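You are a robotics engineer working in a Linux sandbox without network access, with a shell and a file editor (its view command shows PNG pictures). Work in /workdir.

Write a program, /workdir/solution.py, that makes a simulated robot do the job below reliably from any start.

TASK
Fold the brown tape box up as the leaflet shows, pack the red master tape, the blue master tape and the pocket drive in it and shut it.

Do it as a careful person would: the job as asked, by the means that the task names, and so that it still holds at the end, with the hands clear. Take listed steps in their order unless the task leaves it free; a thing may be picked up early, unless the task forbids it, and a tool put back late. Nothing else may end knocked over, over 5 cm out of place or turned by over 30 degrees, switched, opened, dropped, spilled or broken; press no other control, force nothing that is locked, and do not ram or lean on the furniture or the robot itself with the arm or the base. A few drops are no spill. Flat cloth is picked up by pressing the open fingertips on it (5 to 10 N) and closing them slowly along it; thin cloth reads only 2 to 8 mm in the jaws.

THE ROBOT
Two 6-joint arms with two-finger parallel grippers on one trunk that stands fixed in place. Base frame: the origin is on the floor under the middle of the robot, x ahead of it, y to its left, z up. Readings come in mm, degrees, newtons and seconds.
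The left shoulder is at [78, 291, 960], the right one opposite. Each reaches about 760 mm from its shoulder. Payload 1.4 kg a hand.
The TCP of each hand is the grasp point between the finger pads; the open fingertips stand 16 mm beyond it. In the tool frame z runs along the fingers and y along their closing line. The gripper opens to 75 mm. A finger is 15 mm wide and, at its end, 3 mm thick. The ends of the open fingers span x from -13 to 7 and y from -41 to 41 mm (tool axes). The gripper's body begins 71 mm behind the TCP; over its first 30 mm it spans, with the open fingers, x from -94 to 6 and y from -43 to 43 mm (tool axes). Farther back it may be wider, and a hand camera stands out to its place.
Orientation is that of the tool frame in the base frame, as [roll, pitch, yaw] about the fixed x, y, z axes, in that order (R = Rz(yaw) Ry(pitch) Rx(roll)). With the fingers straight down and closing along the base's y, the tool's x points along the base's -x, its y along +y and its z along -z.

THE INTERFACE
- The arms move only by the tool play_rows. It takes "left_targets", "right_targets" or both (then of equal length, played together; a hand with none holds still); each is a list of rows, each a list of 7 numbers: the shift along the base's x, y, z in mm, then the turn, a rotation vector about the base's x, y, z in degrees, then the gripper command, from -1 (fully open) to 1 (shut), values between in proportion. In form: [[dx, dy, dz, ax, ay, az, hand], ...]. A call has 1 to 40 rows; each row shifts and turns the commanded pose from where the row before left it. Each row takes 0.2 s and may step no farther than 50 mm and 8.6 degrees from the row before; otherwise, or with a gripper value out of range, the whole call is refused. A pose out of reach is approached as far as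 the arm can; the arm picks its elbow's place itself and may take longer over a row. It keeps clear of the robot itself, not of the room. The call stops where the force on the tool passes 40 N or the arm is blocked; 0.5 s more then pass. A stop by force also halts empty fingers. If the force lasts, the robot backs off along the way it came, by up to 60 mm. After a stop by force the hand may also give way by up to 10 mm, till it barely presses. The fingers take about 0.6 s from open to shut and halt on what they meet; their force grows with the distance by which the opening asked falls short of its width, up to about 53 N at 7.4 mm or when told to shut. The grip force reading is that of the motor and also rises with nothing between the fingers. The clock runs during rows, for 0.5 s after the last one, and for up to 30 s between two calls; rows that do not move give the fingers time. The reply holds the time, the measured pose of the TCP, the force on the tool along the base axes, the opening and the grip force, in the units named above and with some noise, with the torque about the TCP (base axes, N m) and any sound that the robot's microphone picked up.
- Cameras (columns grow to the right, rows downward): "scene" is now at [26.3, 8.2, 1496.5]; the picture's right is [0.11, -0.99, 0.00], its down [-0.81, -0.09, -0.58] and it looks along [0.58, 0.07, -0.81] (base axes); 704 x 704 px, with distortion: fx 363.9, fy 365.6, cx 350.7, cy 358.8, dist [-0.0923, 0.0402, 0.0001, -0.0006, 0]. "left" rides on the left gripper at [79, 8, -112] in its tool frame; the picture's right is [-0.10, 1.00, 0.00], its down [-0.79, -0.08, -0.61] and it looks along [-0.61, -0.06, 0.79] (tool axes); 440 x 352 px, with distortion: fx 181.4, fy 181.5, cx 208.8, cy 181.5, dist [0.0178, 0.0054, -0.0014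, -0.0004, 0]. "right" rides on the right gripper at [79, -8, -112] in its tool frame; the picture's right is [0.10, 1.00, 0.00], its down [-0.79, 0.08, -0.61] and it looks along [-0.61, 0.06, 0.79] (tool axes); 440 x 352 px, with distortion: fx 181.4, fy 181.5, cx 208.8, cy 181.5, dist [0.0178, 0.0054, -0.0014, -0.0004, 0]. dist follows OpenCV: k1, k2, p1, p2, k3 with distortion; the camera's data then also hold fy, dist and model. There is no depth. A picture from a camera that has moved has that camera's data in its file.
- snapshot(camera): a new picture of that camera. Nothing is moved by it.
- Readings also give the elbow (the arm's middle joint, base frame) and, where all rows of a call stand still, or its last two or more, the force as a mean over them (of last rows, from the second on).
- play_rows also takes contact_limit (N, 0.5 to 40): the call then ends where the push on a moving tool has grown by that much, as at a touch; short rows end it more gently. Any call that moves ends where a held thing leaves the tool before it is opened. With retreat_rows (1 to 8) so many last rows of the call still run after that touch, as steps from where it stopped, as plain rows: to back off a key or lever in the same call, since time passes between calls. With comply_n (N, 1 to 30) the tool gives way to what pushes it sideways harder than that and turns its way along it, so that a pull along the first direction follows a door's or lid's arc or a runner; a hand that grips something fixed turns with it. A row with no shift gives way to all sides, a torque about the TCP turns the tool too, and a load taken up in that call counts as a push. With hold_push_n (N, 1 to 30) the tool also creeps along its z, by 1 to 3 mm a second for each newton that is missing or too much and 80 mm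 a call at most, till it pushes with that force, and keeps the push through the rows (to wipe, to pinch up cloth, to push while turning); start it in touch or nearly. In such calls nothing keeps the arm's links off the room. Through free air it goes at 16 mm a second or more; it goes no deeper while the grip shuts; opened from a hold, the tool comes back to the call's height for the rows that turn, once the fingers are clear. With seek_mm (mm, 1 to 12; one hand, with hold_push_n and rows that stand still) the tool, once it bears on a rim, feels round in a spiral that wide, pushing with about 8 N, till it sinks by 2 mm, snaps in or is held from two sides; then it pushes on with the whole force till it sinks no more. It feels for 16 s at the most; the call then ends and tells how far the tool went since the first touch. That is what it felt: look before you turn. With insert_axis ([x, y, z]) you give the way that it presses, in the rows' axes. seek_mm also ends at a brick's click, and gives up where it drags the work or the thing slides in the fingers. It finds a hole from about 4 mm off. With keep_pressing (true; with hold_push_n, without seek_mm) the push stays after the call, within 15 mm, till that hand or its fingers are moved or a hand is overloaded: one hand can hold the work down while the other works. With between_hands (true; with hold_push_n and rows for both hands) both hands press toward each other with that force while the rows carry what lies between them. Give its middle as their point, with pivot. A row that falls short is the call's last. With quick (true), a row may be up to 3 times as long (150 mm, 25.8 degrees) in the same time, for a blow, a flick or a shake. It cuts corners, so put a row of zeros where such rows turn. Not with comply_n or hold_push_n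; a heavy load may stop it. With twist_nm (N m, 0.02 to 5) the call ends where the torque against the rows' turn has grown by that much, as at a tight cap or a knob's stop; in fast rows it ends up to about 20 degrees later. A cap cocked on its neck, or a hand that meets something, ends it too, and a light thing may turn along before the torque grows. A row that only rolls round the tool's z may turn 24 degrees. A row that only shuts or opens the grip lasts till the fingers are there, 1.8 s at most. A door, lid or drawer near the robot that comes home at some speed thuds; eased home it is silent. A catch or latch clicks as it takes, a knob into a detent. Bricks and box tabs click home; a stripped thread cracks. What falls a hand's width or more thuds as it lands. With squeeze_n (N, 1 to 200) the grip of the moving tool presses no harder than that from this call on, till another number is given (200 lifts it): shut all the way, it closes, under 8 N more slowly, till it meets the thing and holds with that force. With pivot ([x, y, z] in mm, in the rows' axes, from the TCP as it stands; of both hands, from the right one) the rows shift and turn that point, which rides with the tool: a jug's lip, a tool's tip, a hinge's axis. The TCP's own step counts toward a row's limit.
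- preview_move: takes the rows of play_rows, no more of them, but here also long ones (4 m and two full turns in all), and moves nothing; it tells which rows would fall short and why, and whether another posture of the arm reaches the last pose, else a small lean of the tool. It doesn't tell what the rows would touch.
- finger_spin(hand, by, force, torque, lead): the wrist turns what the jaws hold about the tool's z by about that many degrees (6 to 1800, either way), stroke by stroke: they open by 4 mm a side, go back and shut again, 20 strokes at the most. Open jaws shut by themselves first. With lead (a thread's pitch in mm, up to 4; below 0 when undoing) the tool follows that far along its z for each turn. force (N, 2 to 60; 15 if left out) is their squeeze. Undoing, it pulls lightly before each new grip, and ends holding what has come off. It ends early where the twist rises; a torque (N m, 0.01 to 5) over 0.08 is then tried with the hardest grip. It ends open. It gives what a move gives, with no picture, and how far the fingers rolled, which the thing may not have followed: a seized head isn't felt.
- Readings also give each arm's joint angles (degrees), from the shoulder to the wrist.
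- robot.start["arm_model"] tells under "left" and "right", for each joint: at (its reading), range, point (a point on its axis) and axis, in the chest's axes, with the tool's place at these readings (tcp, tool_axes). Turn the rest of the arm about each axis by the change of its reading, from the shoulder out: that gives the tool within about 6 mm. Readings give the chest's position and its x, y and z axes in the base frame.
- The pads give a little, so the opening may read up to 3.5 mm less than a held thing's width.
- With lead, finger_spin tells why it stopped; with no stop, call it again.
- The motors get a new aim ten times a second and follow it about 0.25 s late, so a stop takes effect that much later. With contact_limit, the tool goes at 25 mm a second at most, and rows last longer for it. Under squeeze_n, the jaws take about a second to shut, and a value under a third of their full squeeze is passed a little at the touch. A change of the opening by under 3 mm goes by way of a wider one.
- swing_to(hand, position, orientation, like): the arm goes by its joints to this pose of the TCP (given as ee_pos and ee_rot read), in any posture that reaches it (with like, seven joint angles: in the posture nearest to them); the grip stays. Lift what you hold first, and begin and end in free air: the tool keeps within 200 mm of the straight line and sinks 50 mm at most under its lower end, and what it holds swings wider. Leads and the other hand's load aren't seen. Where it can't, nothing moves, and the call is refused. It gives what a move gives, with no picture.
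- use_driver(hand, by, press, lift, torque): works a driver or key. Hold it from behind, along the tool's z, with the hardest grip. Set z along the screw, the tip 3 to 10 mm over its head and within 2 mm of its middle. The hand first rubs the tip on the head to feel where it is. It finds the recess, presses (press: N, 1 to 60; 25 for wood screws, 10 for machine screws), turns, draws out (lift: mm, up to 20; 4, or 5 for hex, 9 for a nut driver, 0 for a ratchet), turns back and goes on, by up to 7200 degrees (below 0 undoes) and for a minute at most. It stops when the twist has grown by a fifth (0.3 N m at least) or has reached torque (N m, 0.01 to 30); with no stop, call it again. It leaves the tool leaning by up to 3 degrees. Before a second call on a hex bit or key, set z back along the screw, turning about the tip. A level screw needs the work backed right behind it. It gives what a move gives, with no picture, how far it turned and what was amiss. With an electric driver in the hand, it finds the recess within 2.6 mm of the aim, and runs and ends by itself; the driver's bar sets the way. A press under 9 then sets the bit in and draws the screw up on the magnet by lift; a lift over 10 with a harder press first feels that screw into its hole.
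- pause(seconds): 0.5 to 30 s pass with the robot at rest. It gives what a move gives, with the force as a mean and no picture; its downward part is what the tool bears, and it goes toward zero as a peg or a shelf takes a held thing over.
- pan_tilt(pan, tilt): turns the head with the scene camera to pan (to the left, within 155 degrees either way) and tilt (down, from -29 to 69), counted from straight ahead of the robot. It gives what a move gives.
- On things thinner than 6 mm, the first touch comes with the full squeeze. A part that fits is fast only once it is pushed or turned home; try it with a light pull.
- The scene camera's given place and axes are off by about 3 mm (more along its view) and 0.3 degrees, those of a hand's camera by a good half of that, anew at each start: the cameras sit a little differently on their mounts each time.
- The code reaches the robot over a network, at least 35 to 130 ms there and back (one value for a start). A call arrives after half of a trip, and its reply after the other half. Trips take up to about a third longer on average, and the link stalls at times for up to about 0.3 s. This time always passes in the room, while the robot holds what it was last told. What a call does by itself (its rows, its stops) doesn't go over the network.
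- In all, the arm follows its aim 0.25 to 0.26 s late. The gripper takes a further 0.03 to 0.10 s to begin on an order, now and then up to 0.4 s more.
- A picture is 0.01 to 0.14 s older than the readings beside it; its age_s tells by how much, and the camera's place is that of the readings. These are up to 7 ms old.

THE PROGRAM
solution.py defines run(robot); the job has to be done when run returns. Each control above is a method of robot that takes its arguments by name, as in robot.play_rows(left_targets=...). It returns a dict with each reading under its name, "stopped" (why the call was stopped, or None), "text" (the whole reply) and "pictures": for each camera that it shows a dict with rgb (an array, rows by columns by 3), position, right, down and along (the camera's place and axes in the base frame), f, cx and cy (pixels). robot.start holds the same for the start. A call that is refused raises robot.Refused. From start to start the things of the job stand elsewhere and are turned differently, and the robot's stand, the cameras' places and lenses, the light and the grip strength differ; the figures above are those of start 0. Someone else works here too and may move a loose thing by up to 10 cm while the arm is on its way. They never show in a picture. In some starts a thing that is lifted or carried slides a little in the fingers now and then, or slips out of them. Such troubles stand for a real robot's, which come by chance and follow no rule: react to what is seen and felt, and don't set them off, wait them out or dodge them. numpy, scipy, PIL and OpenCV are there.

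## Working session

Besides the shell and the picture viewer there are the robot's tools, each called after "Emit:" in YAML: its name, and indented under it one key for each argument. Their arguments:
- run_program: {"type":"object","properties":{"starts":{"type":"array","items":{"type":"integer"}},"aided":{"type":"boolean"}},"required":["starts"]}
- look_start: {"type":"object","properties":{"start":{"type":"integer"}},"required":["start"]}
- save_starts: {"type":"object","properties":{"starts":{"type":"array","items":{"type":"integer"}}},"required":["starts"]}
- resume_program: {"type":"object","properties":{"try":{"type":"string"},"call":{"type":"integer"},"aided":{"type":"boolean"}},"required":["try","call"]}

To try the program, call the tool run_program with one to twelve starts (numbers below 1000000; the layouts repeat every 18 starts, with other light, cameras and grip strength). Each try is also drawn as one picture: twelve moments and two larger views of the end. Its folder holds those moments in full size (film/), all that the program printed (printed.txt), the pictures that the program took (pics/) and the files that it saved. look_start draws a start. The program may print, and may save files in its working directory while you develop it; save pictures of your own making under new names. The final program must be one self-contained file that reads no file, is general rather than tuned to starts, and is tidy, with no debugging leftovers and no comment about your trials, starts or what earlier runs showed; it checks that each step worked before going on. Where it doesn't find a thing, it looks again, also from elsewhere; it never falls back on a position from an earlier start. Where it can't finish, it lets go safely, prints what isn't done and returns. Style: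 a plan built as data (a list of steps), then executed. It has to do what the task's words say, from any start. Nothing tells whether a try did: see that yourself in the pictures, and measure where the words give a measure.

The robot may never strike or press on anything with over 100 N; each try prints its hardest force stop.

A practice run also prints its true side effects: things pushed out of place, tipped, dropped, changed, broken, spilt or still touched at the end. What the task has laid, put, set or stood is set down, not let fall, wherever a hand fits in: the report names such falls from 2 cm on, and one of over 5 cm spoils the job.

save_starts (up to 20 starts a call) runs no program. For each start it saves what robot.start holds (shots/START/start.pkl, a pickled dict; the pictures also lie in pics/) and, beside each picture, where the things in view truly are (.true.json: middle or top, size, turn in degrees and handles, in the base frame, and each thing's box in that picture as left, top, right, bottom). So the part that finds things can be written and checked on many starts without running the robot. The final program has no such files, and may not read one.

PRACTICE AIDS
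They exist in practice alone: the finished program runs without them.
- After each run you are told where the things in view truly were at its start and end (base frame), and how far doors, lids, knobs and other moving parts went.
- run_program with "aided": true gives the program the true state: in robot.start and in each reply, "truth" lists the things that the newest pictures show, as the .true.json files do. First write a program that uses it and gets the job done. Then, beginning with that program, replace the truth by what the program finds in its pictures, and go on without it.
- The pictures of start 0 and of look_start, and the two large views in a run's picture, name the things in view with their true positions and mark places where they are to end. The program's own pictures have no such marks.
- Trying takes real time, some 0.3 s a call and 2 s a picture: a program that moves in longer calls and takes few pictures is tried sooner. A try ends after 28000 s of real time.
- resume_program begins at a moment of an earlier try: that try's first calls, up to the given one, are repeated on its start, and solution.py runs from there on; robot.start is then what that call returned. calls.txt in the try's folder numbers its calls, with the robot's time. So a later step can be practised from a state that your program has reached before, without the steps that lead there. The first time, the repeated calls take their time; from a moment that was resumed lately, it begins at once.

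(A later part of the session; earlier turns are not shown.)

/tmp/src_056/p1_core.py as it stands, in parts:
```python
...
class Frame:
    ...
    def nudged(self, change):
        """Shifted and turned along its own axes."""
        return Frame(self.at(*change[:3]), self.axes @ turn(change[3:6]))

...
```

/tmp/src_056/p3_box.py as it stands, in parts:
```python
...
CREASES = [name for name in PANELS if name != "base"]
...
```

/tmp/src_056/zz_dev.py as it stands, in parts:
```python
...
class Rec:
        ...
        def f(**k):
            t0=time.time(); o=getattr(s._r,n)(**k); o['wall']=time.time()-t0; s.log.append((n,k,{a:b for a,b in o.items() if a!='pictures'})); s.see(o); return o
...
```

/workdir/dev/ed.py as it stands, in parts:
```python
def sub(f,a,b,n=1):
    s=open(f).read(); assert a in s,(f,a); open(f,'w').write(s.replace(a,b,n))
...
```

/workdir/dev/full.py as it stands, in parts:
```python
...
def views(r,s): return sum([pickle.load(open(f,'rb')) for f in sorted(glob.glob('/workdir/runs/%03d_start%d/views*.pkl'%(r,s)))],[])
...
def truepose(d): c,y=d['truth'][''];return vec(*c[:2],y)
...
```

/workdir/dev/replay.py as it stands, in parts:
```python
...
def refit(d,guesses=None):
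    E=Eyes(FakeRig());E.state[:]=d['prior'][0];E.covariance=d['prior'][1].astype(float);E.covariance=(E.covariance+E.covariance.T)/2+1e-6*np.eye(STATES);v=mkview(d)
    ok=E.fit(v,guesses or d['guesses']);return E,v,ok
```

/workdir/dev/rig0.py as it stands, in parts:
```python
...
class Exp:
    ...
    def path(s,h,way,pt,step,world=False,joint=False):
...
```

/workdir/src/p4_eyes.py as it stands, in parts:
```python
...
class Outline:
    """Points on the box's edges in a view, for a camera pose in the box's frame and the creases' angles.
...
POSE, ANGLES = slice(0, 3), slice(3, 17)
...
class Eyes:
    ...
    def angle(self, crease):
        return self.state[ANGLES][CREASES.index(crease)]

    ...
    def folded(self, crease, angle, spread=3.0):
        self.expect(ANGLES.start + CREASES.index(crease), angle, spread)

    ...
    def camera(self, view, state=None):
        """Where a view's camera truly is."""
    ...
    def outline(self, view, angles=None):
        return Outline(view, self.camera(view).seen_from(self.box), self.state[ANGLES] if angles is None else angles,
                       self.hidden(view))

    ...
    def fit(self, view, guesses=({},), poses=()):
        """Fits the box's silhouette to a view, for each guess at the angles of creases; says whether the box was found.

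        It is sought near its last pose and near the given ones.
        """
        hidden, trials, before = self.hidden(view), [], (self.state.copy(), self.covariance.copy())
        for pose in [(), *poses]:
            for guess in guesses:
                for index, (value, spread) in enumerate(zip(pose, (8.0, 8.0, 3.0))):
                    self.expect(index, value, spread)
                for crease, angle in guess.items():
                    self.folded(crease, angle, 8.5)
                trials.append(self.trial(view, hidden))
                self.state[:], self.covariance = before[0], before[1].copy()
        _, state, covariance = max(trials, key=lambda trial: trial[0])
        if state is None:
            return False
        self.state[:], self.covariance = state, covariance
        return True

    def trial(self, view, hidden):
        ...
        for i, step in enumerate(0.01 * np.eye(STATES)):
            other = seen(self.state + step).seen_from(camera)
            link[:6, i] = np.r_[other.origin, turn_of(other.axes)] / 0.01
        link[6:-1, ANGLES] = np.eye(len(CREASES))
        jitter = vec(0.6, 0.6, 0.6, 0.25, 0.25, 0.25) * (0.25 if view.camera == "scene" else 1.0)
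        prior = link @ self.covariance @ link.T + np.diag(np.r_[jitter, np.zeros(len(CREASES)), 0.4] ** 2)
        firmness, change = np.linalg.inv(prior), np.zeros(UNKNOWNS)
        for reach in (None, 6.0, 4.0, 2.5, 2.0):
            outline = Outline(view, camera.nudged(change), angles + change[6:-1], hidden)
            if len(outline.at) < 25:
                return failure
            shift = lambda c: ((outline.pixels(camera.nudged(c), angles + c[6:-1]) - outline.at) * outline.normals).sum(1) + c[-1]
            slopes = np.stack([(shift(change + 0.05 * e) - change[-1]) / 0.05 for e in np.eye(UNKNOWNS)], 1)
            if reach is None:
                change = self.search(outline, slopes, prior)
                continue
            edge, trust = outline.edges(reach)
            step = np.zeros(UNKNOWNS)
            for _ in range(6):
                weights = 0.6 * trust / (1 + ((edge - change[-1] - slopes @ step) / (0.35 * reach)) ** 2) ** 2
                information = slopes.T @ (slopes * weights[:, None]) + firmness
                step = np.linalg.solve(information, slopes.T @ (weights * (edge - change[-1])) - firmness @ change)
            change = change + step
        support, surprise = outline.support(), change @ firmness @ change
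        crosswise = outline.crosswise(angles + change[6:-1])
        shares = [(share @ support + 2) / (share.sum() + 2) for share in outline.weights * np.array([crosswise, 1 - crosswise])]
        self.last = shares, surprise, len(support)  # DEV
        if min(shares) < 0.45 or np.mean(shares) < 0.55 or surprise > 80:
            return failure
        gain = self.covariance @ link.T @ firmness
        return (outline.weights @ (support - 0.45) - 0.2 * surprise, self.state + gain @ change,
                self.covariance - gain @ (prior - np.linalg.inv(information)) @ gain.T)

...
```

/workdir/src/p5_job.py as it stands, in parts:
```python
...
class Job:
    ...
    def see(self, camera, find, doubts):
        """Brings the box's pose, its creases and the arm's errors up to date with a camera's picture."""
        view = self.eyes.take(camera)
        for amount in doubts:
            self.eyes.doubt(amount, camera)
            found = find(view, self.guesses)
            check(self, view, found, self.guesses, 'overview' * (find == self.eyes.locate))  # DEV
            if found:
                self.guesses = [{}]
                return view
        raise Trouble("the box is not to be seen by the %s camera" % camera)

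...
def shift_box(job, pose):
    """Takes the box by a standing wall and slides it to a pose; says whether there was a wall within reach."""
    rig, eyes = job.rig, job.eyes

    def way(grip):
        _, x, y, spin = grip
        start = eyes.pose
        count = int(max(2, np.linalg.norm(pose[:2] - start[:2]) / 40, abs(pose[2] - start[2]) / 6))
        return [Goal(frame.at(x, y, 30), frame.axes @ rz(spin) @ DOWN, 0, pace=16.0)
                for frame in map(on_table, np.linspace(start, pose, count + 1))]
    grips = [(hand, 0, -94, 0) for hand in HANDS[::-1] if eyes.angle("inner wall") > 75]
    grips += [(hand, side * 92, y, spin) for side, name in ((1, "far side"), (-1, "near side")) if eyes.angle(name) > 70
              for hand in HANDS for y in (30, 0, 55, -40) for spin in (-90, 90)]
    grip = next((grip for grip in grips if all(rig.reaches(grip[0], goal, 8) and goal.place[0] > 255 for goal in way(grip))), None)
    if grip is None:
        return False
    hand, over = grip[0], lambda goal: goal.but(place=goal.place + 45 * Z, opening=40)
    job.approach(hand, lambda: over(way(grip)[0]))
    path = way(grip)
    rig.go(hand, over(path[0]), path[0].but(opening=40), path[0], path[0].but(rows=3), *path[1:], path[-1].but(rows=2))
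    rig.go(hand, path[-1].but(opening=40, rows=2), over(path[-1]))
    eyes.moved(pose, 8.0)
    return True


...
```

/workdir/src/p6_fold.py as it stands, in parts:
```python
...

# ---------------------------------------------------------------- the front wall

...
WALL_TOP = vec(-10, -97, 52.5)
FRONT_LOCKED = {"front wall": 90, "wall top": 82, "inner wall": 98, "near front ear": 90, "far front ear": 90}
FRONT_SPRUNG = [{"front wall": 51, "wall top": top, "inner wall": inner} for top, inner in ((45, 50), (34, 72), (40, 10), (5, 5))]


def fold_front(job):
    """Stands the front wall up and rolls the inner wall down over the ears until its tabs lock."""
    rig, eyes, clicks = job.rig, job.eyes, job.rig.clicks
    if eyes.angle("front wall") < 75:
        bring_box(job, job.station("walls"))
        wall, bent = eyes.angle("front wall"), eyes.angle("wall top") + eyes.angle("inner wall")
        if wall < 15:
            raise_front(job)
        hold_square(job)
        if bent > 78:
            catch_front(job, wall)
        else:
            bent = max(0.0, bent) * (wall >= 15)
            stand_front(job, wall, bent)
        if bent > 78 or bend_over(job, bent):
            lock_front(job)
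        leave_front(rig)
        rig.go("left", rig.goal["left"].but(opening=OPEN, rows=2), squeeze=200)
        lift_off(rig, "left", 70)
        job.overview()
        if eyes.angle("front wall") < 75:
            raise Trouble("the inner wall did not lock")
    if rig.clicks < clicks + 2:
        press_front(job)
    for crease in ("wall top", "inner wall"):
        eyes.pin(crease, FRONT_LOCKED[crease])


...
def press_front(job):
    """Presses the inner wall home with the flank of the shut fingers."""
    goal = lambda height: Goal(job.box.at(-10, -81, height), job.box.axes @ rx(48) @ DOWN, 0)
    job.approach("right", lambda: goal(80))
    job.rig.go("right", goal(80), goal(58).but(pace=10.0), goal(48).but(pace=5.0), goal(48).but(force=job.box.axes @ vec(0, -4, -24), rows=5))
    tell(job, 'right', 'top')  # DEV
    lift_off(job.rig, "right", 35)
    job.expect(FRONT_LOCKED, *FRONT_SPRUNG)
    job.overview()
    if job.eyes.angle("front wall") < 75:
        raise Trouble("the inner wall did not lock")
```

```bash
cd /workdir; cat dev/replay.py dev/full.py dev/its.py dev/ed.py dev/dry.py dev/mk.sh dev/calls.py
```

```text
import sys;sys.path.insert(0,'/workdir/dev')
from full import *
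def refit(d,guesses=None):
    E=Eyes(FakeRig());E.state[:]=d['prior'][0];E.covariance=d['prior'][1].astype(float);E.covariance=(E.covariance+E.covariance.T)/2+1e-6*np.eye(STATES);v=mkview(d)
    ok=E.fit(v,guesses or d['guesses']);return E,v,ok
import pickle,glob,sys,types
for f in sorted(glob.glob('/workdir/src/p[0-9]*.py')): exec(compile(open(f).read(),f,'exec'))
np.set_printoptions(suppress=True,precision=1,linewidth=220)
def views(r,s): return sum([pickle.load(open(f,'rb')) for f in sorted(glob.glob('/workdir/runs/%03d_start%d/views*.pkl'%(r,s)))],[])
def mkjob(state=None,edge=250):
    st=pickle.load(open('/workdir/shots/0/start.pkl','rb'));j=Job(types.SimpleNamespace(start=st));j.desk_edge=edge
    if state is not None: j.eyes.state[:]=state
    return j
def say(*a): pass
class FakeRig(Rig):
    def __init__(s): s.errors={}
    def laden(s,h): return False
def mkview(d):
    rig=FakeRig();rig.reading={**{h+'_joint angles':np.insert(d['joints'][h],2,0) for h in HANDS},**{h+'_grip_width':d['openings'][h] for h in HANDS}}
    v=View(d['cam'],d['pic'],rig);v.laden=d['laden'];return v
def truepose(d): c,y=d['truth'][''];return vec(*c[:2],y)
def flatish(d): return d['truth'][''][0][2]<754
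def trueangles(d): return np.array([d['truth'].get(n,0) for n in CREASES],float)
def reference(V,rounds=2):
    E=Eyes(FakeRig());vs=[(d,mkview(d)) for d in V if 'found' in d and flatish(d)];P0=E.covariance.copy()
    for r in range(rounds):
        E.covariance=P0*(1 if r==0 else .3);ok=0
        for d,v in vs:
            if r==0 and not ok: E.state[17:]=vs[4][0]['state'][17:]
            for i,(a,s) in enumerate(zip(truepose(d),(.6,.6,.35))): E.expect(i,a,s)
            for n,a in zip(CREASES,trueangles(d)): E.folded(n,a,.7)
            ok+=E.fit(v)
    return E,ok,len(vs)
def relerr(d,ref,hand,state=None):
    state=d['state'] if state is None else state;q=d['joints'][hand]
    f=lambda s,p:(lambda t,R:on_table(p).local(t+R@TIP))(*true_pose(hand,q,s[ARM[hand]]))
    return f(state,state[:3])-f(ref,truepose(d))
def sheet(ims,n=4,f='/workdir/pics/a.png'):
    ims=list(ims)+[ims[0]*0]*(-len(ims)%n);cv2.imwrite(f,np.vstack([np.hstack(ims[i:i+n]) for i in range(0,len(ims),n)])[:,:,::-1])
def show(v,k=1.4,g=.7): return cv2.resize(((v.rgb/255.)**g*255).astype('uint8'),None,fx=k,fy=k,interpolation=cv2.INTER_CUBIC)
def crop(v,im,k): 
    if v.camera!='scene': return im[::-1,::-1].copy()
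    h,w=round(352*k),round(440*k);return im[int(230*k):int(230*k)+h,int(60*k):int(60*k)+w].copy()
def draw(E,v,k=1.2,angles=None):
    im=show(v,k);o=E.outline(v,angles)
    for u,s,i in zip(o.at,o.support(),o.inner): cv2.circle(im,tuple(((u+.5)*k-.5).round().astype(int)),1,((0,255,0),(0,120,255))[int(i)] if s>.5 else (255,0,0),-1)
    return crop(v,im,k)
def attruth(d,ref):
    E=Eyes(FakeRig());E.state[:]=ref;E.state[:3]=truepose(d);E.state[ANGLES]=trueangles(d);return E
def getref(r,s):
    import os;f='/workdir/runs/%03d_start%d/ref.pkl'%(r,s)
    if not os.path.exists(f): pickle.dump(reference([d for d in views(r,s) if 'found' in d][:70])[0].state,open(f,'wb'))
    return pickle.load(open(f,'rb'))
import sys;sys.path.insert(0,'/workdir/dev')
from full import *
import json
from multiprocessing import Pool
def err(name,pose,T):
    T=[t for t in T if ('drive' in t['name'])==('drive' in name)]
    if not T: return None
    t=min(T,key=lambda t:np.hypot(*(pose[:2]-t['centre'][:2])));return np.r_[pose[:2]-t['centre'][:2],wrap(pose[2]-t['yaw'],180)]
def line(tag,E,v,T,names=list(ITEMS)):
    F=E.items(v,names,{},{n:[] for n in ITEMS});o=[]
    for n,(s,p) in F.items():
        e=err(n,p,T)
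        if e is not None and (s<.42 or np.abs(e).max()>13): o.append('%s %.2f %s %s'%(n,s,p.round(),e.round()))
    return (tag,o)
def job(a):
    if a[0]=='shot':
        st=pickle.load(open('/workdir/shots/%d/start.pkl'%a[1],'rb'));j=Job(types.SimpleNamespace(start=st));v=View('scene',st['pictures']['scene'],j.rig)
        T=[t for t in json.load(open('/workdir/shots/%d/pics/000_scene.true.json'%a[1]))['things'] if 'tape' in t['name'] and 'box' not in t['name'] or 'drive' in t['name']]
        return [line(a,j.eyes,v,T)]
    V=[d for d in views(*a) if d.get('item') and d['cam']=='scene'];ns=sorted({d['n'] for d in V});out=[]
    for n in ns[:1]+ns[1::max(1,len(ns)//3)][:3]:
        D=[d for d in V if d['n']==n];E=Eyes(FakeRig());E.state[:]=D[0]['state'];out.append(line((a,n),E,mkview(D[0]),D[0]['items'],[d['item'] for d in D]))
    return out
if __name__=='__main__':
    A=[(int(r),int(s)) for r,s in (re.findall(r'\d+',f.split('/')[-2]) for f in sorted(glob.glob('/workdir/runs/%s_*/views00.pkl'%sys.argv[1])))]
    cv2.setNumThreads(1);n=0
    for out in Pool(2).imap(job,A):
        for tag,o in out:
            n+=1
            if o: print(tag,o)
    print(n,'views')
def sub(f,a,b,n=1):
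    s=open(f).read(); assert a in s,(f,a); open(f,'w').write(s.replace(a,b,n))
def between(f,a,b,new):
    s=open(f).read(); i=s.index(a); j=s.index(b,i) if b else len(s); open(f,'w').write(s[:i]+new+s[j:])
S='/workdir/src/';C=S+'p1_core.py';R=S+'p2_rig.py';B=S+'p3_box.py';Ey=S+'p4_eyes.py';J=S+'p5_job.py';F=S+'p6_fold.py';I=S+'p7_items.py';L=S+'p8_lid.py';P=S+'p9_plan.py';D=S+'zz_dev.py'
import pickle,json,os,sys,types,numpy as np
os.makedirs('/tmp/dry',exist_ok=True);os.chdir('/tmp/dry')
EDGE={9:150,**{s:200 for s in(1,2,8,11,12,14)},4:250,16:250,6:350,17:350}
def one(S):
    M=types.ModuleType('sol');G=M.__dict__
    exec(compile(open('/workdir/solution.py').read(),'solution.py','exec'),G);vec=G['vec']
    T=json.load(open(f'/workdir/shots/{S}/pics/000_scene.true.json'))['things']
    b=[t for t in T if t['name']=='brown tape box'][0];its=sorted([t for t in T if 'box' not in t['name']],key=lambda t:'drive' not in t['name'])
    W=dict(pose=vec(*b['centre'][:2],b['yaw']),items={n:vec(*t['centre'][:2],t['yaw']) for n,t in zip(G['ITEMS'],its)},held=None,ang={});notes=[]
    for n in G['ITEMS']: W['items'].setdefault(n,vec(500,-200,0))
    class Mock:
        class Refused(Exception):pass
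        def __init__(s):
            s.start=pickle.load(open(f'/workdir/shots/{S}/start.pkl','rb'))
            s.P={h:list(G['forward'](h,np.array(s.start[h+'_joint angles'])[[0,1,3,4,5,6]])[:2]) for h in('left','right')};s.o=dict(s.start,stopped=None,text='')
        def play_rows(s,**k):
            o=dict(s.o)
            for h in('left','right'):
                rows=k.get(h+'_targets') or []
                for r in rows:
                    assert len(rows)<=40 and np.linalg.norm(r[:3])<=50 and np.linalg.norm(r[3:6])<=8.6 and abs(r[6])<=1,r
                    s.P[h]=[s.P[h][0]+r[:3],G['turn'](r[3:6])@s.P[h][1]];q,e=G['inverse'](h,*s.P[h])
                    o[h+'_joint angles']=[*q[:2],0,*q[2:]];o[h+'_grip_width']=37.5*(1-r[6])
                    if h=='right' and r[6]==1 and W['held']: o[h+'_grip_width']=G['ITEMS'][W['held']][1]
            o['time']+=.2*max(len(k.get(h+'_targets') or []) for h in('left','right'))+.6;s.o=o;return dict(o)
        def swing_to(s,hand,position,orientation,like=None):
            s.P[hand]=[np.array(position),G['Rotation'].from_euler('xyz',orientation,degrees=True).as_matrix()];return s.play_rows(**{hand+'_targets':[[0]*6+[1-s.o[hand+'_grip_width']/37.5]]})
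        def pause(s,seconds):s.o['time']+=seconds;return dict(s.o)
        def pan_tilt(s,**k):return dict(s.o)
        def snapshot(s,camera):return dict(pictures={camera:s.start['pictures'][camera]},time=s.o['time'])
    E=G['Eyes']
    def fit(s,v,g=({},),**k):
        s.state[:3]=W['pose']
        for crease,a in g[0].items(): s.folded(crease,W['ang'].get(crease,a))
        return True
    E.fit=E.locate=fit;E.take=lambda s,c:types.SimpleNamespace(camera=c);E.desk_edge=lambda s,v:EDGE.get(S,300)
    om=E.moved
    def moved(s,pose=None,spread=4):
        if pose is not None: W['pose']=pose.copy()
    E.moved=moved
    E.items=lambda s,v,names,*a,**k:{n:(.6,W['items'][n].copy()) for n in names}
    def refine(s,v,n,*a,**k):
        if v.camera=='right': W['held']=n
        return .6,W['items'][n].copy()
    E.refine=refine
    def wrapf(name,after,holder=None):
        f=getattr(holder,name) if holder else G[name]
        def g(*a,**k): r=f(*a,**k);after(*a,**k);return r
        setattr(holder,name,g) if holder else G.__setitem__(name,g)
    def slid(rig,hand,goal,shift,*a):
        if hand=='left': notes.append('dragbox');W['pose'][:2]+=shift[:2]
        else: W['items'][W['held']][:2]+=shift[:2];notes.append('drag')
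        W['held']=None
    def put(job,n,goal,*a): W['items'][n]=vec(*goal.place[:2],0);W['held']=None;notes.append('put')
    def stroked(p,a,*_):
        c=[n for n,v in G['PINCHES'].items() if v[0]==p.spot][0];W['ang'][c]=5 if a<2 else 22 if a<15 else 40 if a<30 else 65 if a<55 else 98
        if a<2: notes.append('%s:%d'%(G['SHORT'][c],p.lean(p.job.box)))
    wrapf('slide',slid);wrapf('set_down',put);wrapf('stroke',stroked,G['Pinch'])
    o_at=G['Rig'].order_for;seen={}
    def order_for(self,hand,goal):
        r=o_at(self,hand,goal);q=self.wanted[hand];p,R=G['true_pose'](hand,q,self.errors[hand]);e=np.linalg.norm(G['turn_of'](R@goal.axes.T));d=np.linalg.norm(p+R@goal.point-goal.place)
        if (e>3 or d>2) and goal.place[2]<815:
            f=sys._getframe();st=[]
            while f: st.append(f.f_code.co_name);f=f.f_back
            key=[n for n in st if n not in('order_for','orders_for','play','move','go','travel','approach','follow','g','<genexpr>')][0]+':'+hand[0];seen[key]=np.maximum(seen.get(key,0),(round(e),round(d)))
        return r
    G['Rig'].order_for=order_for;G['DRY']=True;G['print']=lambda *a,**k:print(*a,**k) if 'file' in k else None
    G['check']=G['check_item']=G['keep']=lambda *a,**k:None
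    if os.path.exists('/workdir/dev/dry_more.py'): exec(open('/workdir/dev/dry_more.py').read(),dict(G=G,W=W,E=E))
    G['run'](Mock());t=open('log.txt').read()
    print(S,t[t.index('Traceback'):] if 'Traceback' in t else t.splitlines()[-1].split('sim')[1][:4],*notes,{k:v.tolist() for k,v in seen.items()},*{l.split(' ',1)[1] for l in t.splitlines() if 'TROUBLE' in l})
for S in map(int,sys.argv[1:]) if sys.argv[1:] else range(18): one(S)
#!/bin/bash
# mk.sh 'python overrides'
cd /workdir/src; cat p[0-9]*.py zz_dev.py > ../solution.py; echo "$1" >> ../solution.py; python3 -m py_compile ../solution.py
import sys;sys.path.insert(0,'/workdir/dev')
from full import *
def calls(r,s,want):
    L=pickle.load(open('/workdir/runs/%03d_start%d/log.pkl'%(r,s),'rb'));jq=lambda o,h:np.array(o[h+'_joint angles'])[[0,1,3,4,5,6]]
    V=[d for d in views(r,s) if 'found' in d]
    P={h:list(forward(h,jq(L[0][2],h))[:2]) for h in HANDS}
    for n,(name,k,o) in enumerate(L):
        if name=='play_rows':
            import re
            m=re.search(r'row (\d+)',str(o.get('stopped')));upto=int(m[1]) if m else 99
            for h in HANDS:
                rows=k.get(h+'_targets') or []
                for row in rows[:upto]: P[h]=[P[h][0]+row[:3],turn(row[3:6])@P[h][1]]
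                if rows and (n in want or (not want and o.get('stopped'))):
                    d=[d for d in V if d['n']<=n][-1];q=jq(o,h);t,Rr=true_pose(h,q,d['state'][ARM[h]]);b=on_table(d['state'][:3]);qo=inverse(h,*P[h])[0]
                    print(s,'#%d'%n,h[0],'%d/%d'%(min(upto,len(rows)),len(rows)),str(o.get('stopped'))[30:52],'tip',b.local(t+Rr@TIP).round().astype(int),'q',q.round().astype(int),'ord-q',(qo-q).round().astype(int),'lag',(P[h][0]-forward(h,q)[0]).round().astype(int),'F',np.round(o[h+'_contact_force']).astype(int),'w%.0f'%o[h+'_grip_width'])
            if o.get('stopped'):
                for h in HANDS: P[h]=list(forward(h,jq(o,h))[:2])
        if name=='swing_to':
            h=k['hand'];P[h]=[np.array(k['position']),Rotation.from_euler('xyz',k['orientation'],degrees=True).as_matrix()]
if __name__=='__main__':
    for a in sys.argv[2:]:
        s,*w=a.split(':');calls(int(sys.argv[1]),int(s),[n for x in w for p in [list(map(int,x.split('-')))] for n in range(p[0],p[-1]+1)])
```

```bash
cd /workdir; cp -r src /tmp/src_057; cat > dev/lockchk.py <<'EOF'
import sys;sys.path.insert(0,'/workdir/dev')
from replay import *
from multiprocessing import Pool
def job(a):
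    out=[]
    for d in views(*a):
        if 'found' in d and d['cam']=='scene' and any('wall top' in g for g in d['guesses']) and 'front wall' in d['truth']:
            E,v,ok=refit(d,[FRONT_LOCKED,*FRONT_SPRUNG])
            N=('front wall','wall top','inner wall')
            out.append('%s n%d %s true %s est %s was %s'%(a,d['n'],ok,[round(d['truth'][n]) for n in N],[round(E.angle(n)) for n in N],[round(d['state'][ANGLES][CREASES.index(n)]) for n in N]))
    return out
if __name__=='__main__':
    A=[(int(r),int(s)) for g in sys.argv[1:] for r,s in (re.findall(r'\d+',f.split('/')[-2]) for f in sorted(glob.glob('/workdir/runs/%s_*/views00.pkl'%g)))]
    cv2.setNumThreads(1)
    for out in Pool(2).imap(job,A):
        for o in out: print(o)
EOF
time OMP_NUM_THREADS=1 python3 dev/lockchk.py 057
```

```text
(57, 101) n323 True true [90, 81, 98] est [88, 88, 104] was [88, 88, 104]
(57, 102) n287 True true [90, 81, 98] est [89, 86, 103] was [89, 82, 98]
(57, 102) n295 True true [90, 85, 94] est [83, 37, 73] was [89, 82, 98]
(57, 103) n291 True true [90, 81, 98] est [51, 40, 10] was [52, 40, 10]
(57, 103) n353 True true [90, 86, 93] est [78, 37, 72] was [63, 35, 72]
(57, 103) n366 True true [89, 90, 89] est [52, 35, 73] was [52, 35, 73]
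(57, 105) n282 True true [50, 47, 2] est [59, 40, 10] was [62, 14, 13]
(57, 105) n332 True true [50, 54, 1] est [51, 43, 13] was [51, 43, 13]
(57, 105) n394 True true [90, 80, 99] est [82, 37, 73] was [82, 37, 73]
(57, 107) n380 True true [90, 80, 99] est [90, 85, 101] was [88, 33, 72]
(57, 90) n371 True true [90, 80, 98] est [83, 37, 72] was [83, 43, 11]
(57, 92) n310 True true [90, 80, 99] est [89, 86, 103] was [89, 87, 103]
(57, 93) n258 True true [52, 57, 23] est [53, 42, 48] was [52, 42, 48]
(57, 93) n306 True true [90, 85, 94] est [74, 36, 72] was [52, 34, 72]
(57, 93) n319 True true [89, 89, 90] est [53, 35, 73] was [53, 35, 73]
(57, 94) n241 True true [90, 83, 96] est [89, 87, 103] was [89, 87, 103]
(57, 97) n289 True true [90, 83, 96] est [65, 35, 72] was [63, 35, 72]
(57, 97) n302 True true [90, 87, 92] est [52, 35, 73] was [52, 35, 73]
(57, 97) n362 True true [89, 90, 89] est [52, 35, 73] was [52, 35, 73]
(57, 99) n320 True true [90, 82, 98] est [83, 37, 72] was [89, 81, 98]
real	0m11.147s
user	0m16.630s
sys	0m1.487s
```

```bash
cd /workdir; cat > /tmp/e.py <<'EOF'
import sys;sys.path.insert(0,'/workdir/dev')
from ed import *
sub(Ey,"""        support, surprise = outline.support(), change @ firmness @ change
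""","""        outline = Outline(view, camera.nudged(change), angles + change[6:-1], hidden)
        support, surprise = outline.support(), change @ firmness @ change
""")
sub(Ey,"self.folded(crease, angle, 8.5)","self.folded(crease, angle, 4.0 if crease == \"front wall\" else 8.5)")
sub(F,"""FRONT_SPRUNG = [{"front wall": 51, "wall top": top, "inner wall": inner} for top, inner in ((45, 50), (34, 72), (40, 10), (5, 5))]""",
"""FRONT_SPRUNG = [{"front wall": wall, "wall top": top, "inner wall": inner}
                for wall, top, inner in ((51, 45, 50), (51, 34, 72), (51, 45, 10), (51, 5, 5), (30, 5, 5))]""")
EOF
python3 /tmp/e.py; time OMP_NUM_THREADS=1 python3 dev/lockchk.py '05?'
```

```text
(50, 22) n239 True true [90, 78, 101] est [89, 86, 102] was [90, 93, 94]
(50, 32) n225 True true [90, 81, 98] est [89, 81, 97] was [88, 29, 47]
(51, 36) n326 True true [51, 36, 70] est [50, 35, 72] was [51, 36, 48]
(51, 36) n394 False true [36, 0, 79] est [49, 41, 69] was [49, 41, 69]
(51, 36) n396 False true [36, 0, 79] est [49, 41, 69] was [49, 41, 69]
(51, 48) n278 True true [52, 34, 70] est [51, 34, 72] was [51, 33, 48]
(51, 48) n332 True true [52, 18, 70] est [49, 42, 48] was [50, 33, 49]
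(51, 50) n248 True true [90, 84, 96] est [89, 86, 103] was [90, 94, 95]
(51, 53) n311 True true [89, 90, 90] est [89, 84, 100] was [88, 92, 92]
(52, 20) n327 True true [90, 84, 95] est [89, 82, 98] was [89, 94, 95]
(52, 63) n267 True true [90, 85, 94] est [89, 89, 105] was [89, 96, 97]
(52, 66) n318 True true [52, 34, 72] est [51, 35, 72] was [52, 33, 48]
(52, 66) n389 True true [16, 25, 74] est [53, 11, 11] was [30, 21, 41]
(52, 68) n255 True true [90, 84, 95] est [89, 87, 103] was [89, 95, 95]
(53, 18) n394 False true [68, 22, 2] est [9, 0, 0] was [54, 10, 10]
(53, 18) n463 True true [53, 57, 35] est [52, 43, 51] was [53, 43, 51]
(53, 18) n504 True true [90, 81, 98] est [88, 85, 101] was [82, 37, 72]
(53, 63) n403 False true [70, 20, 2] est [6, 0, 0] was [56, 7, 7]
(53, 63) n458 True true [90, 80, 99] est [89, 88, 104] was [88, 89, 90]
(53, 66) n269 True true [68, 20, 2] est [53, 45, 10] was [55, 8, 8]
(53, 66) n339 True true [51, 67, 2] est [51, 47, 13] was [52, 45, 14]
(53, 66) n395 True true [53, 42, 74] est [52, 45, 51] was [52, 45, 51]
(53, 68) n249 False true [70, 20, 2] est [9, 0, 0] was [43, 32, 3]
(53, 68) n319 True true [75, 78, 3] est [52, 46, 11] was [53, 44, 50]
(53, 68) n375 True true [61, 31, 0] est [55, 14, 13] was [41, 39, 10]
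(53, 71) n401 True true [71, 20, 2] est [53, 10, 10] was [54, 9, 8]
(53, 71) n473 True true [68, 65, 2] est [52, 47, 13] was [53, 44, 15]
(53, 71) n526 True true [90, 82, 98] est [88, 84, 100] was [82, 37, 72]
(56, 73) n338 True true [90, 81, 98] est [89, 87, 104] was [88, 95, 96]
(56, 77) n367 True true [90, 83, 96] est [89, 86, 102] was [82, 37, 72]
(56, 78) n324 True true [90, 80, 99] est [90, 86, 102] was [89, 90, 90]
(56, 80) n356 True true [90, 81, 98] est [89, 81, 97] was [88, 89, 90]
(56, 82) n368 True true [90, 82, 97] est [89, 85, 101] was [83, 37, 72]
(56, 85) n259 True true [90, 82, 97] est [88, 85, 101] was [82, 37, 72]
(57, 101) n323 True true [90, 81, 98] est [89, 87, 104] was [88, 88, 104]
(57, 102) n287 True true [90, 81, 98] est [89, 86, 103] was [89, 82, 98]
(57, 102) n295 True true [90, 85, 94] est [89, 86, 103] was [89, 82, 98]
(57, 103) n291 True true [90, 81, 98] est [89, 85, 101] was [52, 40, 10]
(57, 103) n353 True true [90, 86, 93] est [88, 84, 101] was [63, 35, 72]
(57, 103) n366 True true [89, 90, 89] est [88, 84, 101] was [52, 35, 73]
(57, 105) n282 True true [50, 47, 2] est [56, 47, 10] was [62, 14, 13]
(57, 105) n332 True true [50, 54, 1] est [51, 45, 11] was [51, 43, 13]
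(57, 105) n394 True true [90, 80, 99] est [89, 84, 100] was [82, 37, 73]
(57, 107) n380 True true [90, 80, 99] est [90, 85, 101] was [88, 33, 72]
(57, 90) n371 True true [90, 80, 98] est [89, 85, 101] was [83, 43, 11]
(57, 92) n310 True true [90, 80, 99] est [89, 86, 103] was [89, 87, 103]
(57, 93) n258 True true [52, 57, 23] est [53, 42, 48] was [52, 42, 48]
(57, 93) n306 True true [90, 85, 94] est [88, 84, 101] was [52, 34, 72]
(57, 93) n319 True true [89, 89, 90] est [88, 84, 101] was [53, 35, 73]
(57, 94) n241 True true [90, 83, 96] est [89, 87, 103] was [89, 87, 103]
(57, 97) n289 True true [90, 83, 96] est [89, 84, 101] was [63, 35, 72]
(57, 97) n302 True true [90, 87, 92] est [89, 85, 101] was [52, 35, 73]
(57, 97) n362 True true [89, 90, 89] est [89, 84, 100] was [52, 35, 73]
(57, 99) n320 True true [90, 82, 98] est [89, 88, 105] was [89, 81, 98]
real	0m28.964s
user	0m53.774s
sys	0m2.232s
```

```bash
cd /workdir; cat > /tmp/e.py <<'EOF'
import sys;sys.path.insert(0,'/workdir/dev')
from ed import *
sub(F,"((51, 45, 50), (51, 34, 72), (51, 45, 10), (51, 5, 5), (30, 5, 5))]","((51, 45, 50), (51, 34, 72), (51, 45, 10), (51, 5, 5), (68, 22, 3), (30, 5, 5), (28, 10, 72))]")
sub(F,"""def fold_front(job):""","""def is_locked(job):
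    return all(job.eyes.angle(crease) > FRONT_LOCKED[crease] - 16 for crease in ("front wall", "wall top", "inner wall"))


def fold_front(job):""")
sub(F,"""    if eyes.angle("front wall") < 75:
        bring_box""","""    if not is_locked(job):
        bring_box""")
sub(F,"""        if eyes.angle("front wall") < 75:
            raise""","""        if not is_locked(job):
            raise""")
sub(F,"""    if job.eyes.angle("front wall") < 75:""","""    if not is_locked(job):""")
EOF
python3 /tmp/e.py; OMP_NUM_THREADS=1 python3 dev/lockchk.py '05?' | grep -v 'true \[\(90\|89\), [789]., [189].*est \[\(88\|89\|90\), '
cat > dev/regress.py <<'EOF'
import sys;sys.path.insert(0,'/workdir/dev')
from replay import *
from multiprocessing import Pool
def job(a):
    out=[]
    for d in views(*a):
        if 'found' in d and d['tag']!='overview' and d['truth']:
            E,v,ok=refit(d);t=d['tag'];tp=truepose(d)
            ea=(E.angle(t)-d['truth'][t],d['state'][ANGLES][CREASES.index(t)]-d['truth'][t]) if t in d['truth'] and t else (np.nan,np.nan)
            out.append((a,d['n'],d['cam'],t,ok,d['found'],*ea,np.abs(E.pose-tp).max(),np.abs(d['state'][:3]-tp).max()))
    return out
if __name__=='__main__':
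    A=[(int(r),int(s)) for g in sys.argv[1:] for r,s in (re.findall(r'\d+',f.split('/')[-2]) for f in sorted(glob.glob('/workdir/runs/%s_*/views00.pkl'%g)))]
    cv2.setNumThreads(1);O=sum(Pool(2).map(job,A),[])
    print(len(O),'found new',sum(o[4] for o in O),'old',sum(o[5] for o in O))
    for cam in('scene','left','right'):
        e=np.array([o[6:] for o in O if o[2]==cam and o[4] and o[5]]);print(cam,len(e),'rms',np.sqrt(np.nanmean(e**2,0)),'big',(np.abs(e)>8).sum(0))
    for o in O:
        if o[4]!=o[5] or abs(o[6])>abs(o[7])+6: print(o[:6],np.array(o[6:]))
EOF
time OMP_NUM_THREADS=1 python3 dev/regress.py 057
```

```text
(51, 36) n326 True true [51, 36, 70] est [50, 35, 72] was [51, 36, 48]
(51, 36) n394 False true [36, 0, 79] est [49, 41, 69] was [49, 41, 69]
(51, 36) n396 False true [36, 0, 79] est [49, 41, 69] was [49, 41, 69]
(51, 48) n278 True true [52, 34, 70] est [51, 34, 72] was [51, 33, 48]
(51, 48) n332 True true [52, 18, 70] est [49, 42, 48] was [50, 33, 49]
(52, 66) n318 True true [52, 34, 72] est [51, 35, 72] was [52, 33, 48]
(52, 66) n389 True true [16, 25, 74] est [26, 8, 71] was [30, 21, 41]
(53, 18) n394 False true [68, 22, 2] est [9, 0, 0] was [54, 10, 10]
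(53, 18) n463 True true [53, 57, 35] est [52, 43, 51] was [53, 43, 51]
(53, 63) n403 False true [70, 20, 2] est [6, 0, 0] was [56, 7, 7]
(53, 66) n269 True true [68, 20, 2] est [53, 45, 10] was [55, 8, 8]
(53, 66) n339 True true [51, 67, 2] est [51, 47, 13] was [52, 45, 14]
(53, 66) n395 True true [53, 42, 74] est [52, 45, 51] was [52, 45, 51]
(53, 68) n249 False true [70, 20, 2] est [9, 0, 0] was [43, 32, 3]
(53, 68) n319 True true [75, 78, 3] est [52, 46, 11] was [53, 44, 50]
(53, 68) n375 True true [61, 31, 0] est [30, 8, 70] was [41, 39, 10]
(53, 71) n401 True true [71, 20, 2] est [53, 10, 10] was [54, 9, 8]
(53, 71) n473 True true [68, 65, 2] est [52, 47, 13] was [53, 44, 15]
(57, 105) n282 True true [50, 47, 2] est [56, 47, 10] was [62, 14, 13]
(57, 105) n332 True true [50, 54, 1] est [51, 45, 11] was [51, 43, 13]
(57, 93) n258 True true [52, 57, 23] est [53, 42, 48] was [52, 42, 48]
859 found new 854 old 855
scene 281 rms [6.6 7.3 3.9 4. ] big [30 40  3  7]
left 448 rms [3.5 3.6 4.2 4.2] big [11 13  8 10]
right 125 rms [nan nan 4.8 4.8] big [0 0 3 3]
((57, 101), 345, 'scene', 'far wing', True, True) [8.9 0.1 2.6 2.6]
((57, 101), 400, 'scene', 'far wing', True, True) [-13.5  -2.3   1.7   1.9]
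((57, 105), 416, 'scene', 'far wing', True, True) [-7.7  0.4  1.7  1.7]
((57, 107), 401, 'scene', 'far wing', True, True) [7.1 0.6 5.9 5.9]
((57, 99), 385, 'scene', 'far wing', True, True) [31.7 21.7  2.2  2.2]
((57, 99), 564, 'left', 'flap', False, True) [1.5 2.5 1.5 3.1]/workdir/dev/regress.py:17: RuntimeWarning: Mean of empty slice
  e=np.array([o[6:] for o in O if o[2]==cam and o[4] and o[5]]);print(cam,len(e),'rms',np.sqrt(np.nanmean(e**2,0)),'big',(np.abs(e)>8).sum(0))

real	1m33.248s
user	2m40.575s
sys	0m2.342s
```

```bash
cd /workdir; grep -n "ear\|FE=\|BE=" runs/057_start105/log.txt | cut -c1-220; grep -h "  ear " runs/05[2-7]_*/log.txt | awk '{print $3, $4}' | sort -k2 -n | awk '{printf "%s/%s ", $1,$2}'; echo; grep -h "look.*\(FE\|BE\):" runs/05[67]_*/log.txt | cut -c1-170 | head -50
```

```text
21:#105   lift from 51 tilt 53: w 61>16 (-2, 0, 0) box(421,139,0)22/0 fS=136 fBE=-3 fFE=-3
22:#115   over from 79 tilt 48 w 24/24 (0, 0, 0) [ 1. -0. 18.] box(419,138,0)22/0 fS=149 fBE=-38 fFE=-38
25:#121 ===== fold up the near side t=235 fS=87 fBE=-14 fFE=-14
26:#124 look s  near side 1 0.86 0.97 s0 n101 d[-0.4 -2.5  0.6] fBE:-0/-14 fFE:-0/-14
27:#126 look l  near side -0 0.68 0.76 s1 n121 d[-1.3 -2.2  0.7] fFE:-0/-14
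29:#135 look s  near side 14 0.87 0.97 s0 n90 d[-0.3 -2.7  0.8] fFE:-0/-14
30:#137 look l  near side 13 0.70 0.79 s0 n120 d[-0.1 -2.2  1. ] fFE:-0/-14
32:#147 look s  near side 29 0.85 0.97 s3 n77 d[-1.1 -3.7 -0.3] fFE:-0/-14
33:#149 look l  near side 28 0.68 0.91 s2 n113 d[-0.3 -2.7 -0. ] fFE:-0/-14
35:#158 look s  near side 42 0.87 0.99 s3 n70 d[-1.5 -3.1 -0.2] fFE:-0/-14
36:#160 look l  near side 42 0.65 0.93 s1 n112 d[-0.3 -1.6  0.2] fFE:-0/-14
38:#169 look s  near side 56 0.91 0.95 s2 n98 d[-0.9 -3.1  0.3] nS:56/71 fFE:-0/-14
39:#171 look l  near side 73 0.57 0.76 s0 n155 d[-1.3 -3.5  0.3] fFE:-0/-14
40:#175   over from 73 tilt 36 w 24/24 (3, 0, 0) [-3. -1. 18.] box(440,150,0)25/0 nS=144 nBE=-20 nFE=-20
41:#179 look s  near side 83 0.91 0.83 s1 n196 d[-0.7 -2.9  0.3] fBE:-0/-14 fFE:-0/-14
42:#181 look l  near side 85 0.86 0.81 s2 n164 d[-0.7 -2.   0.6] fBE:-0/-14 fFE:-0/-14
43:#181 ===== fold in the ears t=340 nS=83 nBE=-4 nFE=-4
44:#181   ears {'fBE': 0, 'nBE': 0, 'fFE': 0, 'nFE': 0} 
50:#199   ear -4 3.5 box(390,125,1)5/0 fS=85 fBE=152
53:#209   ear -4 2.0 box(389,125,1)5/0 nS=90 nBE=165 fBE=87
55:#216   ear 14 0.0 box(389,126,1)5/0 nS=83 nBE=94 fS=79 fFE=-9
57:#223   ear -4 2.0 box(389,126,2)5/0 nS=90 nFE=152
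58:#228   ears {'fBE': 88, 'nBE': 93, 'fFE': 95, 'nFE': 85} box(388,126,1)5/0 nS=83
64:#243 lifted l want [-64 -96  58] is [-62 -95  57] F [-1  0 -1] w2 box(396,126,19)0/8 nFE=90 fS=87 
65:#244 under r want [ -10 -188   12] is [  -9 -191    9] F [ 0 -2  0] w0 box(386,135,20)4/10 nFE=86 
69:#255 f[0. 0.] r want [ -10 -100   79] is [  -9 -100   85] F [-3 -6  1] w61 box(387,140,1)5/0 nFE=89 FW=77 WT=17 IW=12 fS=78 fFE=-26 
85:#270 d184 r28 m170 o6 r want [-10 -60  51] is [ -7 -67  55] F [-1 -7  9] w52 fFE=-24 
91:#277 off r want [-10 -86 118] is [ -8 -87 117] F [ 0 -1  0] w53 box(388,142,0)5/0 FW=52 WT=47 IW=2 fS=78 fFE=-19 
98:#306 f[0. 0.] r want [-10 -86  77] is [ -9 -78  82] F [-1 -2  0] w62 FW=65 WT=68 IW=5 fS=78 fFE=-23 
105:#312 d188 r28 m170 o5 r want [-10 -59  51] is [ -9 -66  52] F [ 0 -5  8] w53 nFE=91 
107:#314 d189 r29 m170 o5 r want [-10 -58  51] is [ -9 -65  52] F [ 1 -5  8] w52 nFE=92 FW=72 
122:#342 square l want [-35  45   1] is [-41  46   1] F [ 0 -1 24] w56 box(397,133,0)0/0 nS=91 nFE=88 FW=49 
129:#352 d192 r30 m170 o4 r want [-10 -59  51] is [-12 -64  50] F [-2 -4  7] w53 nFE=92 WT=87 IW=24 
130:#353 d193 r30 m170 o4 r want [-10 -57  51] is [-12 -64  50] F [ 2 -1  9] w53 nFE=94 FW=73 
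141:#364 f[0. 0.] r want [-10 -99  38] is [ -12 -113   42] F [-2 -5  9] w46 box(398,134,1)0/0 FW=76 WT=79 IW=35 fFE=-21 
149:#372 f[ 0. -8.] r want [-10 -99  10] is [ -10 -106    2] F [ 2 -2 10] w20 box(401,137,0)1/0 nFE=90 FW=90 WT=70 IW=105 fS=60 fFE=-7 
153:#385 shut r want [-10 -99  10] is [  -9 -100    3] F [-2 -5 -2] w8 box(401,137,0)1/0 WT=81 IW=100 ['heard: click, click']
172:#451 ===== fold up the near wing t=831 fW=91
185:#557   pry from 14 tilt 53: 26/19 w54 F[-2  3 21] a47 w36 F[-2 -1 17] a79 (1, 0, 0) box(413,5,1)3/0 fBE=86 fl=79
191:#591 grasp r want [  54 -292    6] is [  53 -291    4] F [0 0 2] w57 fFE=-10 
193:#598 put r want [ 39 -36   9] is [ 37 -34   7] F [0 2 2] w57 box(401,17,1)0/0 fFE=-7 
213:#651 clamp r want [  0 -94  32] is [ -2 -94  28] F [-2  0  6] w9 box(397,-53,0)0/0 nBE=93 
14/0.0 -1/1.6 -4/1.7 -4/1.7 -4/1.8 -4/1.8 -4/1.8 -4/1.8 14/1.8 -1/1.9 -4/1.9 -4/1.9 -4/1.9 -4/1.9 -9/1.9 14/1.9 26/1.9 -4/2.0 -4/2.0 -4/2.0 -4/2.0 -4/2.0 -4/2.0 -4/2.0 -4/2.0 -4/2.0 -4/2.0 -4/2.0 -4/2.0 -4/2.0 -4/2.0 -4/2.0 -4/2.0 -4/2.0 11/2.0 14/2.0 14/2.0 20/2.0 26/2.0 -1/2.1 -4/2.1 -4/2.1 -4/2.1 -4/2.1 -4/2.1 -4/2.1 -4/2.1 -4/2.1 -9/2.1 14/2.1 17/2.1 23/2.1 8/2.1 -4/2.2 -4/2.2 -4/2.2 -4/2.2 -4/2.2 11/2.2 11/2.2 14/2.2 14/2.2 17/2.2 20/2.2 23/2.2 -4/2.3 -4/2.3 -4/2.3 -4/2.3 11/2.3 -4/2.4 -4/2.4 -4/2.4 14/2.4 17/2.4 20/2.4 -4/2.5 17/2.5 -4/2.6 17/2.6 -14/2.7 -4/2.8 -4/2.9 -4/2.9 -4/2.9 -4/3.0 -4/3.1 -4/3.1 -4/3.2 -4/3.2 -4/3.3 -4/3.5 -4/3.5 -4/3.5 -4/3.6 -4/3.6 -14/3.7 -4/3.7 -4/3.7 -4/3.7 -4/3.8 -4/3.9 -4/4.0 -4/4.2 
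#249 look l  near side 86 0.63 0.82 s13 n146 d[-0.4  1.  -0.1] nBE:0/-9 nFE:-0/-9
#254 look s  overview  0.87 0.87 s1 n390 d[-0.4 -2.3 -0.3] nBE:0/-9
#257 look s  near side 86 0.84 0.80 s0 n176 d[-0.2 -2.1 -0.2] nBE:0/-9 nFE:-0/-9
#259 look l  near side 87 0.82 0.74 s1 n167 d[-1.2 -2.9 -0.4] nBE:0/-9 nFE:-0/-9
#262 look l    0.83 0.73 s0 n178 d[-0.4 -3.  -0.4] nBE:0/-9
#267 look s  overview  0.90 0.91 s1 n418 d[ 0.8 -1.9  0.4] nBE:0/-9
#270 look r    0.83 0.80 s1 n318 d[ 0.5 -1.7  0.3] nBE:0/-9 nFE:-0/-9
#274 look l    0.53 0.78 s1 n209 d[-0.5 -0.2  0.5] nBE:0/-9 nFE:-0/-9
#281 look l    0.80 0.75 s11 n121 d[ 3.6  4.  -0.8] nBE:0/-9 nFE:-0/-9
#284 look l    0.79 0.73 s2 n131 d[ 4.   2.1 -0.8] nBE:0/-9 nFE:-0/-9
#291 look l    0.78 0.74 s1 n212 d[ 4.7 -1.7 -0.5] nFE:-0/-9
#298 look l    0.84 0.64 s2 n104 d[-1.1 -3.5 -0.4] nFE:-0/-9
#371 look l    0.66 0.77 s8 n235 d[-1.5 -1.3  0.1] nFE:80/90 IW:72/97 WT:36/82
#93 look s  far side 85 0.92 0.94 s0 n163 d[-2.9 -0.8  0.3] fBE:-0/-11 fFE:0/-11
#95 look l  far side 87 0.91 0.65 s2 n143 d[-3.3 -1.2  0.2] fBE:-0/-11 fFE:0/-11
#98 look s  near side 1 0.87 0.94 s0 n90 d[-3.2 -0.9  0.3] fBE:-0/-11 fFE:0/-11
#100 look l  near side -0 0.70 0.74 s1 n120 d[-3.3 -1.3  0.3] fFE:-0/-11
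#109 look s  near side 16 0.86 0.94 s2 n76 d[-4.2 -1.3 -0. ] fFE:-0/-11
#111 look l  near side 15 0.69 0.81 s1 n115 d[-3.  -0.8  0.2] fFE:-0/-11
#121 look s  near side 36 0.87 0.96 s1 n71 d[-8.  -4.2 -1.3] nS:36/32 fFE:-0/-11
#123 look l  near side 32 0.69 0.91 s3 n115 d[-3.2 -1.1  0. ] fFE:-0/-11
#132 look s  near side 40 0.88 0.94 s1 n67 d[-8.3 -3.9 -1. ] nS:40/36 fFE:-0/-11
#134 look l  near side 36 0.67 0.93 s3 n110 d[-4.1 -0.5  0.4] fFE:-0/-11
#143 look l  near side 66 0.86 0.76 s1 n214 d[-3.9  0.6  0.2] fBE:-0/-11 fFE:-0/-11
#149 look s  overview  0.90 0.95 s0 n349 d[-4.6 -0.7 -0.3] fBE:-0/-11
#152 look s  near side 69 0.97 0.96 s0 n160 d[-5.1 -0.8 -0.3] nS:69/65 fBE:-0/-11 fFE:-0/-11
#154 look l  near side 68 0.94 0.76 s0 n164 d[-4.7 -0.9 -0.4] fBE:-0/-11 fFE:-0/-11
#162 look s  near side 82 0.97 0.84 s0 n135 d[-2.9 -0.9  0.8] fBE:-0/-11 fFE:-0/-11
#164 look l  near side 83 0.91 0.80 s3 n168 d[-3.1 -0.5  0.9] fBE:-0/-11 fFE:-0/-11
#167 look l    0.87 0.79 s0 n232 d[-3.5 -0.2  1. ] fBE:-0/-11 fFE:-0/-11
#172 look s  overview  0.95 0.94 s0 n416 d[-3.3 -0.3  0.2] fBE:-0/-11
#175 look r    0.89 0.87 s3 n308 d[-3.9  0.6  0. ] fFE:-0/-11
#179 look l    0.57 0.83 s0 n168 d[-4.6  0.6 -0. ] fBE:-0/-11 fFE:-0/-11
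#186 look l    0.87 0.80 s4 n125 d[ 0.9 -0.1  0.8] fFE:-0/-11
#193 look l    0.72 0.77 s1 n192 d[-0.7 -3.2  0.4] fFE:-0/-11
#167 look s  near side 85 0.89 0.83 s1 n179 d[ 4.2 -1.3  0.1] nFE:-0/-9 nBE:-0/-9
#169 look l  near side 88 0.80 0.72 s2 n169 d[ 4.6 -1.2  0.3] nFE:-0/-9 nBE:-0/-9
#172 look l    0.54 0.78 s1 n189 d[ 5.  -0.9 -0.1] nBE:-0/-9
#177 look s  overview  0.91 0.82 s1 n419 d[ 3.7 -1.1  0.3] nBE:-0/-9
#180 look r    0.83 0.70 s1 n315 d[ 3.2 -1.   0.2] nFE:-0/-9 nBE:-0/-9
#184 look l    0.87 0.84 s1 n170 d[3.1 0.4 0.3] nFE:-0/-9 nBE:-0/-9
#191 look l    0.77 0.85 s15 n127 d[7.1 4.7 0.1] nFE:-0/-9 nBE:-0/-9
#194 look l    0.84 0.86 s1 n134 d[ 7.4  2.8 -0. ] nFE:-0/-9 nBE:-0/-9
#201 look l    0.72 0.80 s1 n212 d[ 6.7  1.6 -0. ] nFE:-0/-9
#208 look l    0.87 0.82 s1 n103 d[ 4.1 -1.6  0.1] nFE:-0/-10
#106 look s  far side 83 0.85 0.92 s1 n169 d[-3.7  2.7 -0.2] fBE:-0/-10 fFE:-0/-10
#108 look l  far side 85 0.91 0.68 s1 n142 d[-3.8  2.3 -0.4] fBE:-0/-10 fFE:-0/-10
#111 look s  near side 2 0.86 0.93 s0 n90 d[-4.1  2.7 -0.3] fBE:-0/-10 fFE:-0/-10
#113 look l  near side 0 0.71 0.77 s1 n121 d[-3.6  2.2 -0.2] fFE:-0/-10
#122 look s  near side 18 0.85 0.93 s1 n81 d[-4.2  1.5 -0.7] fFE:-0/-10
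```

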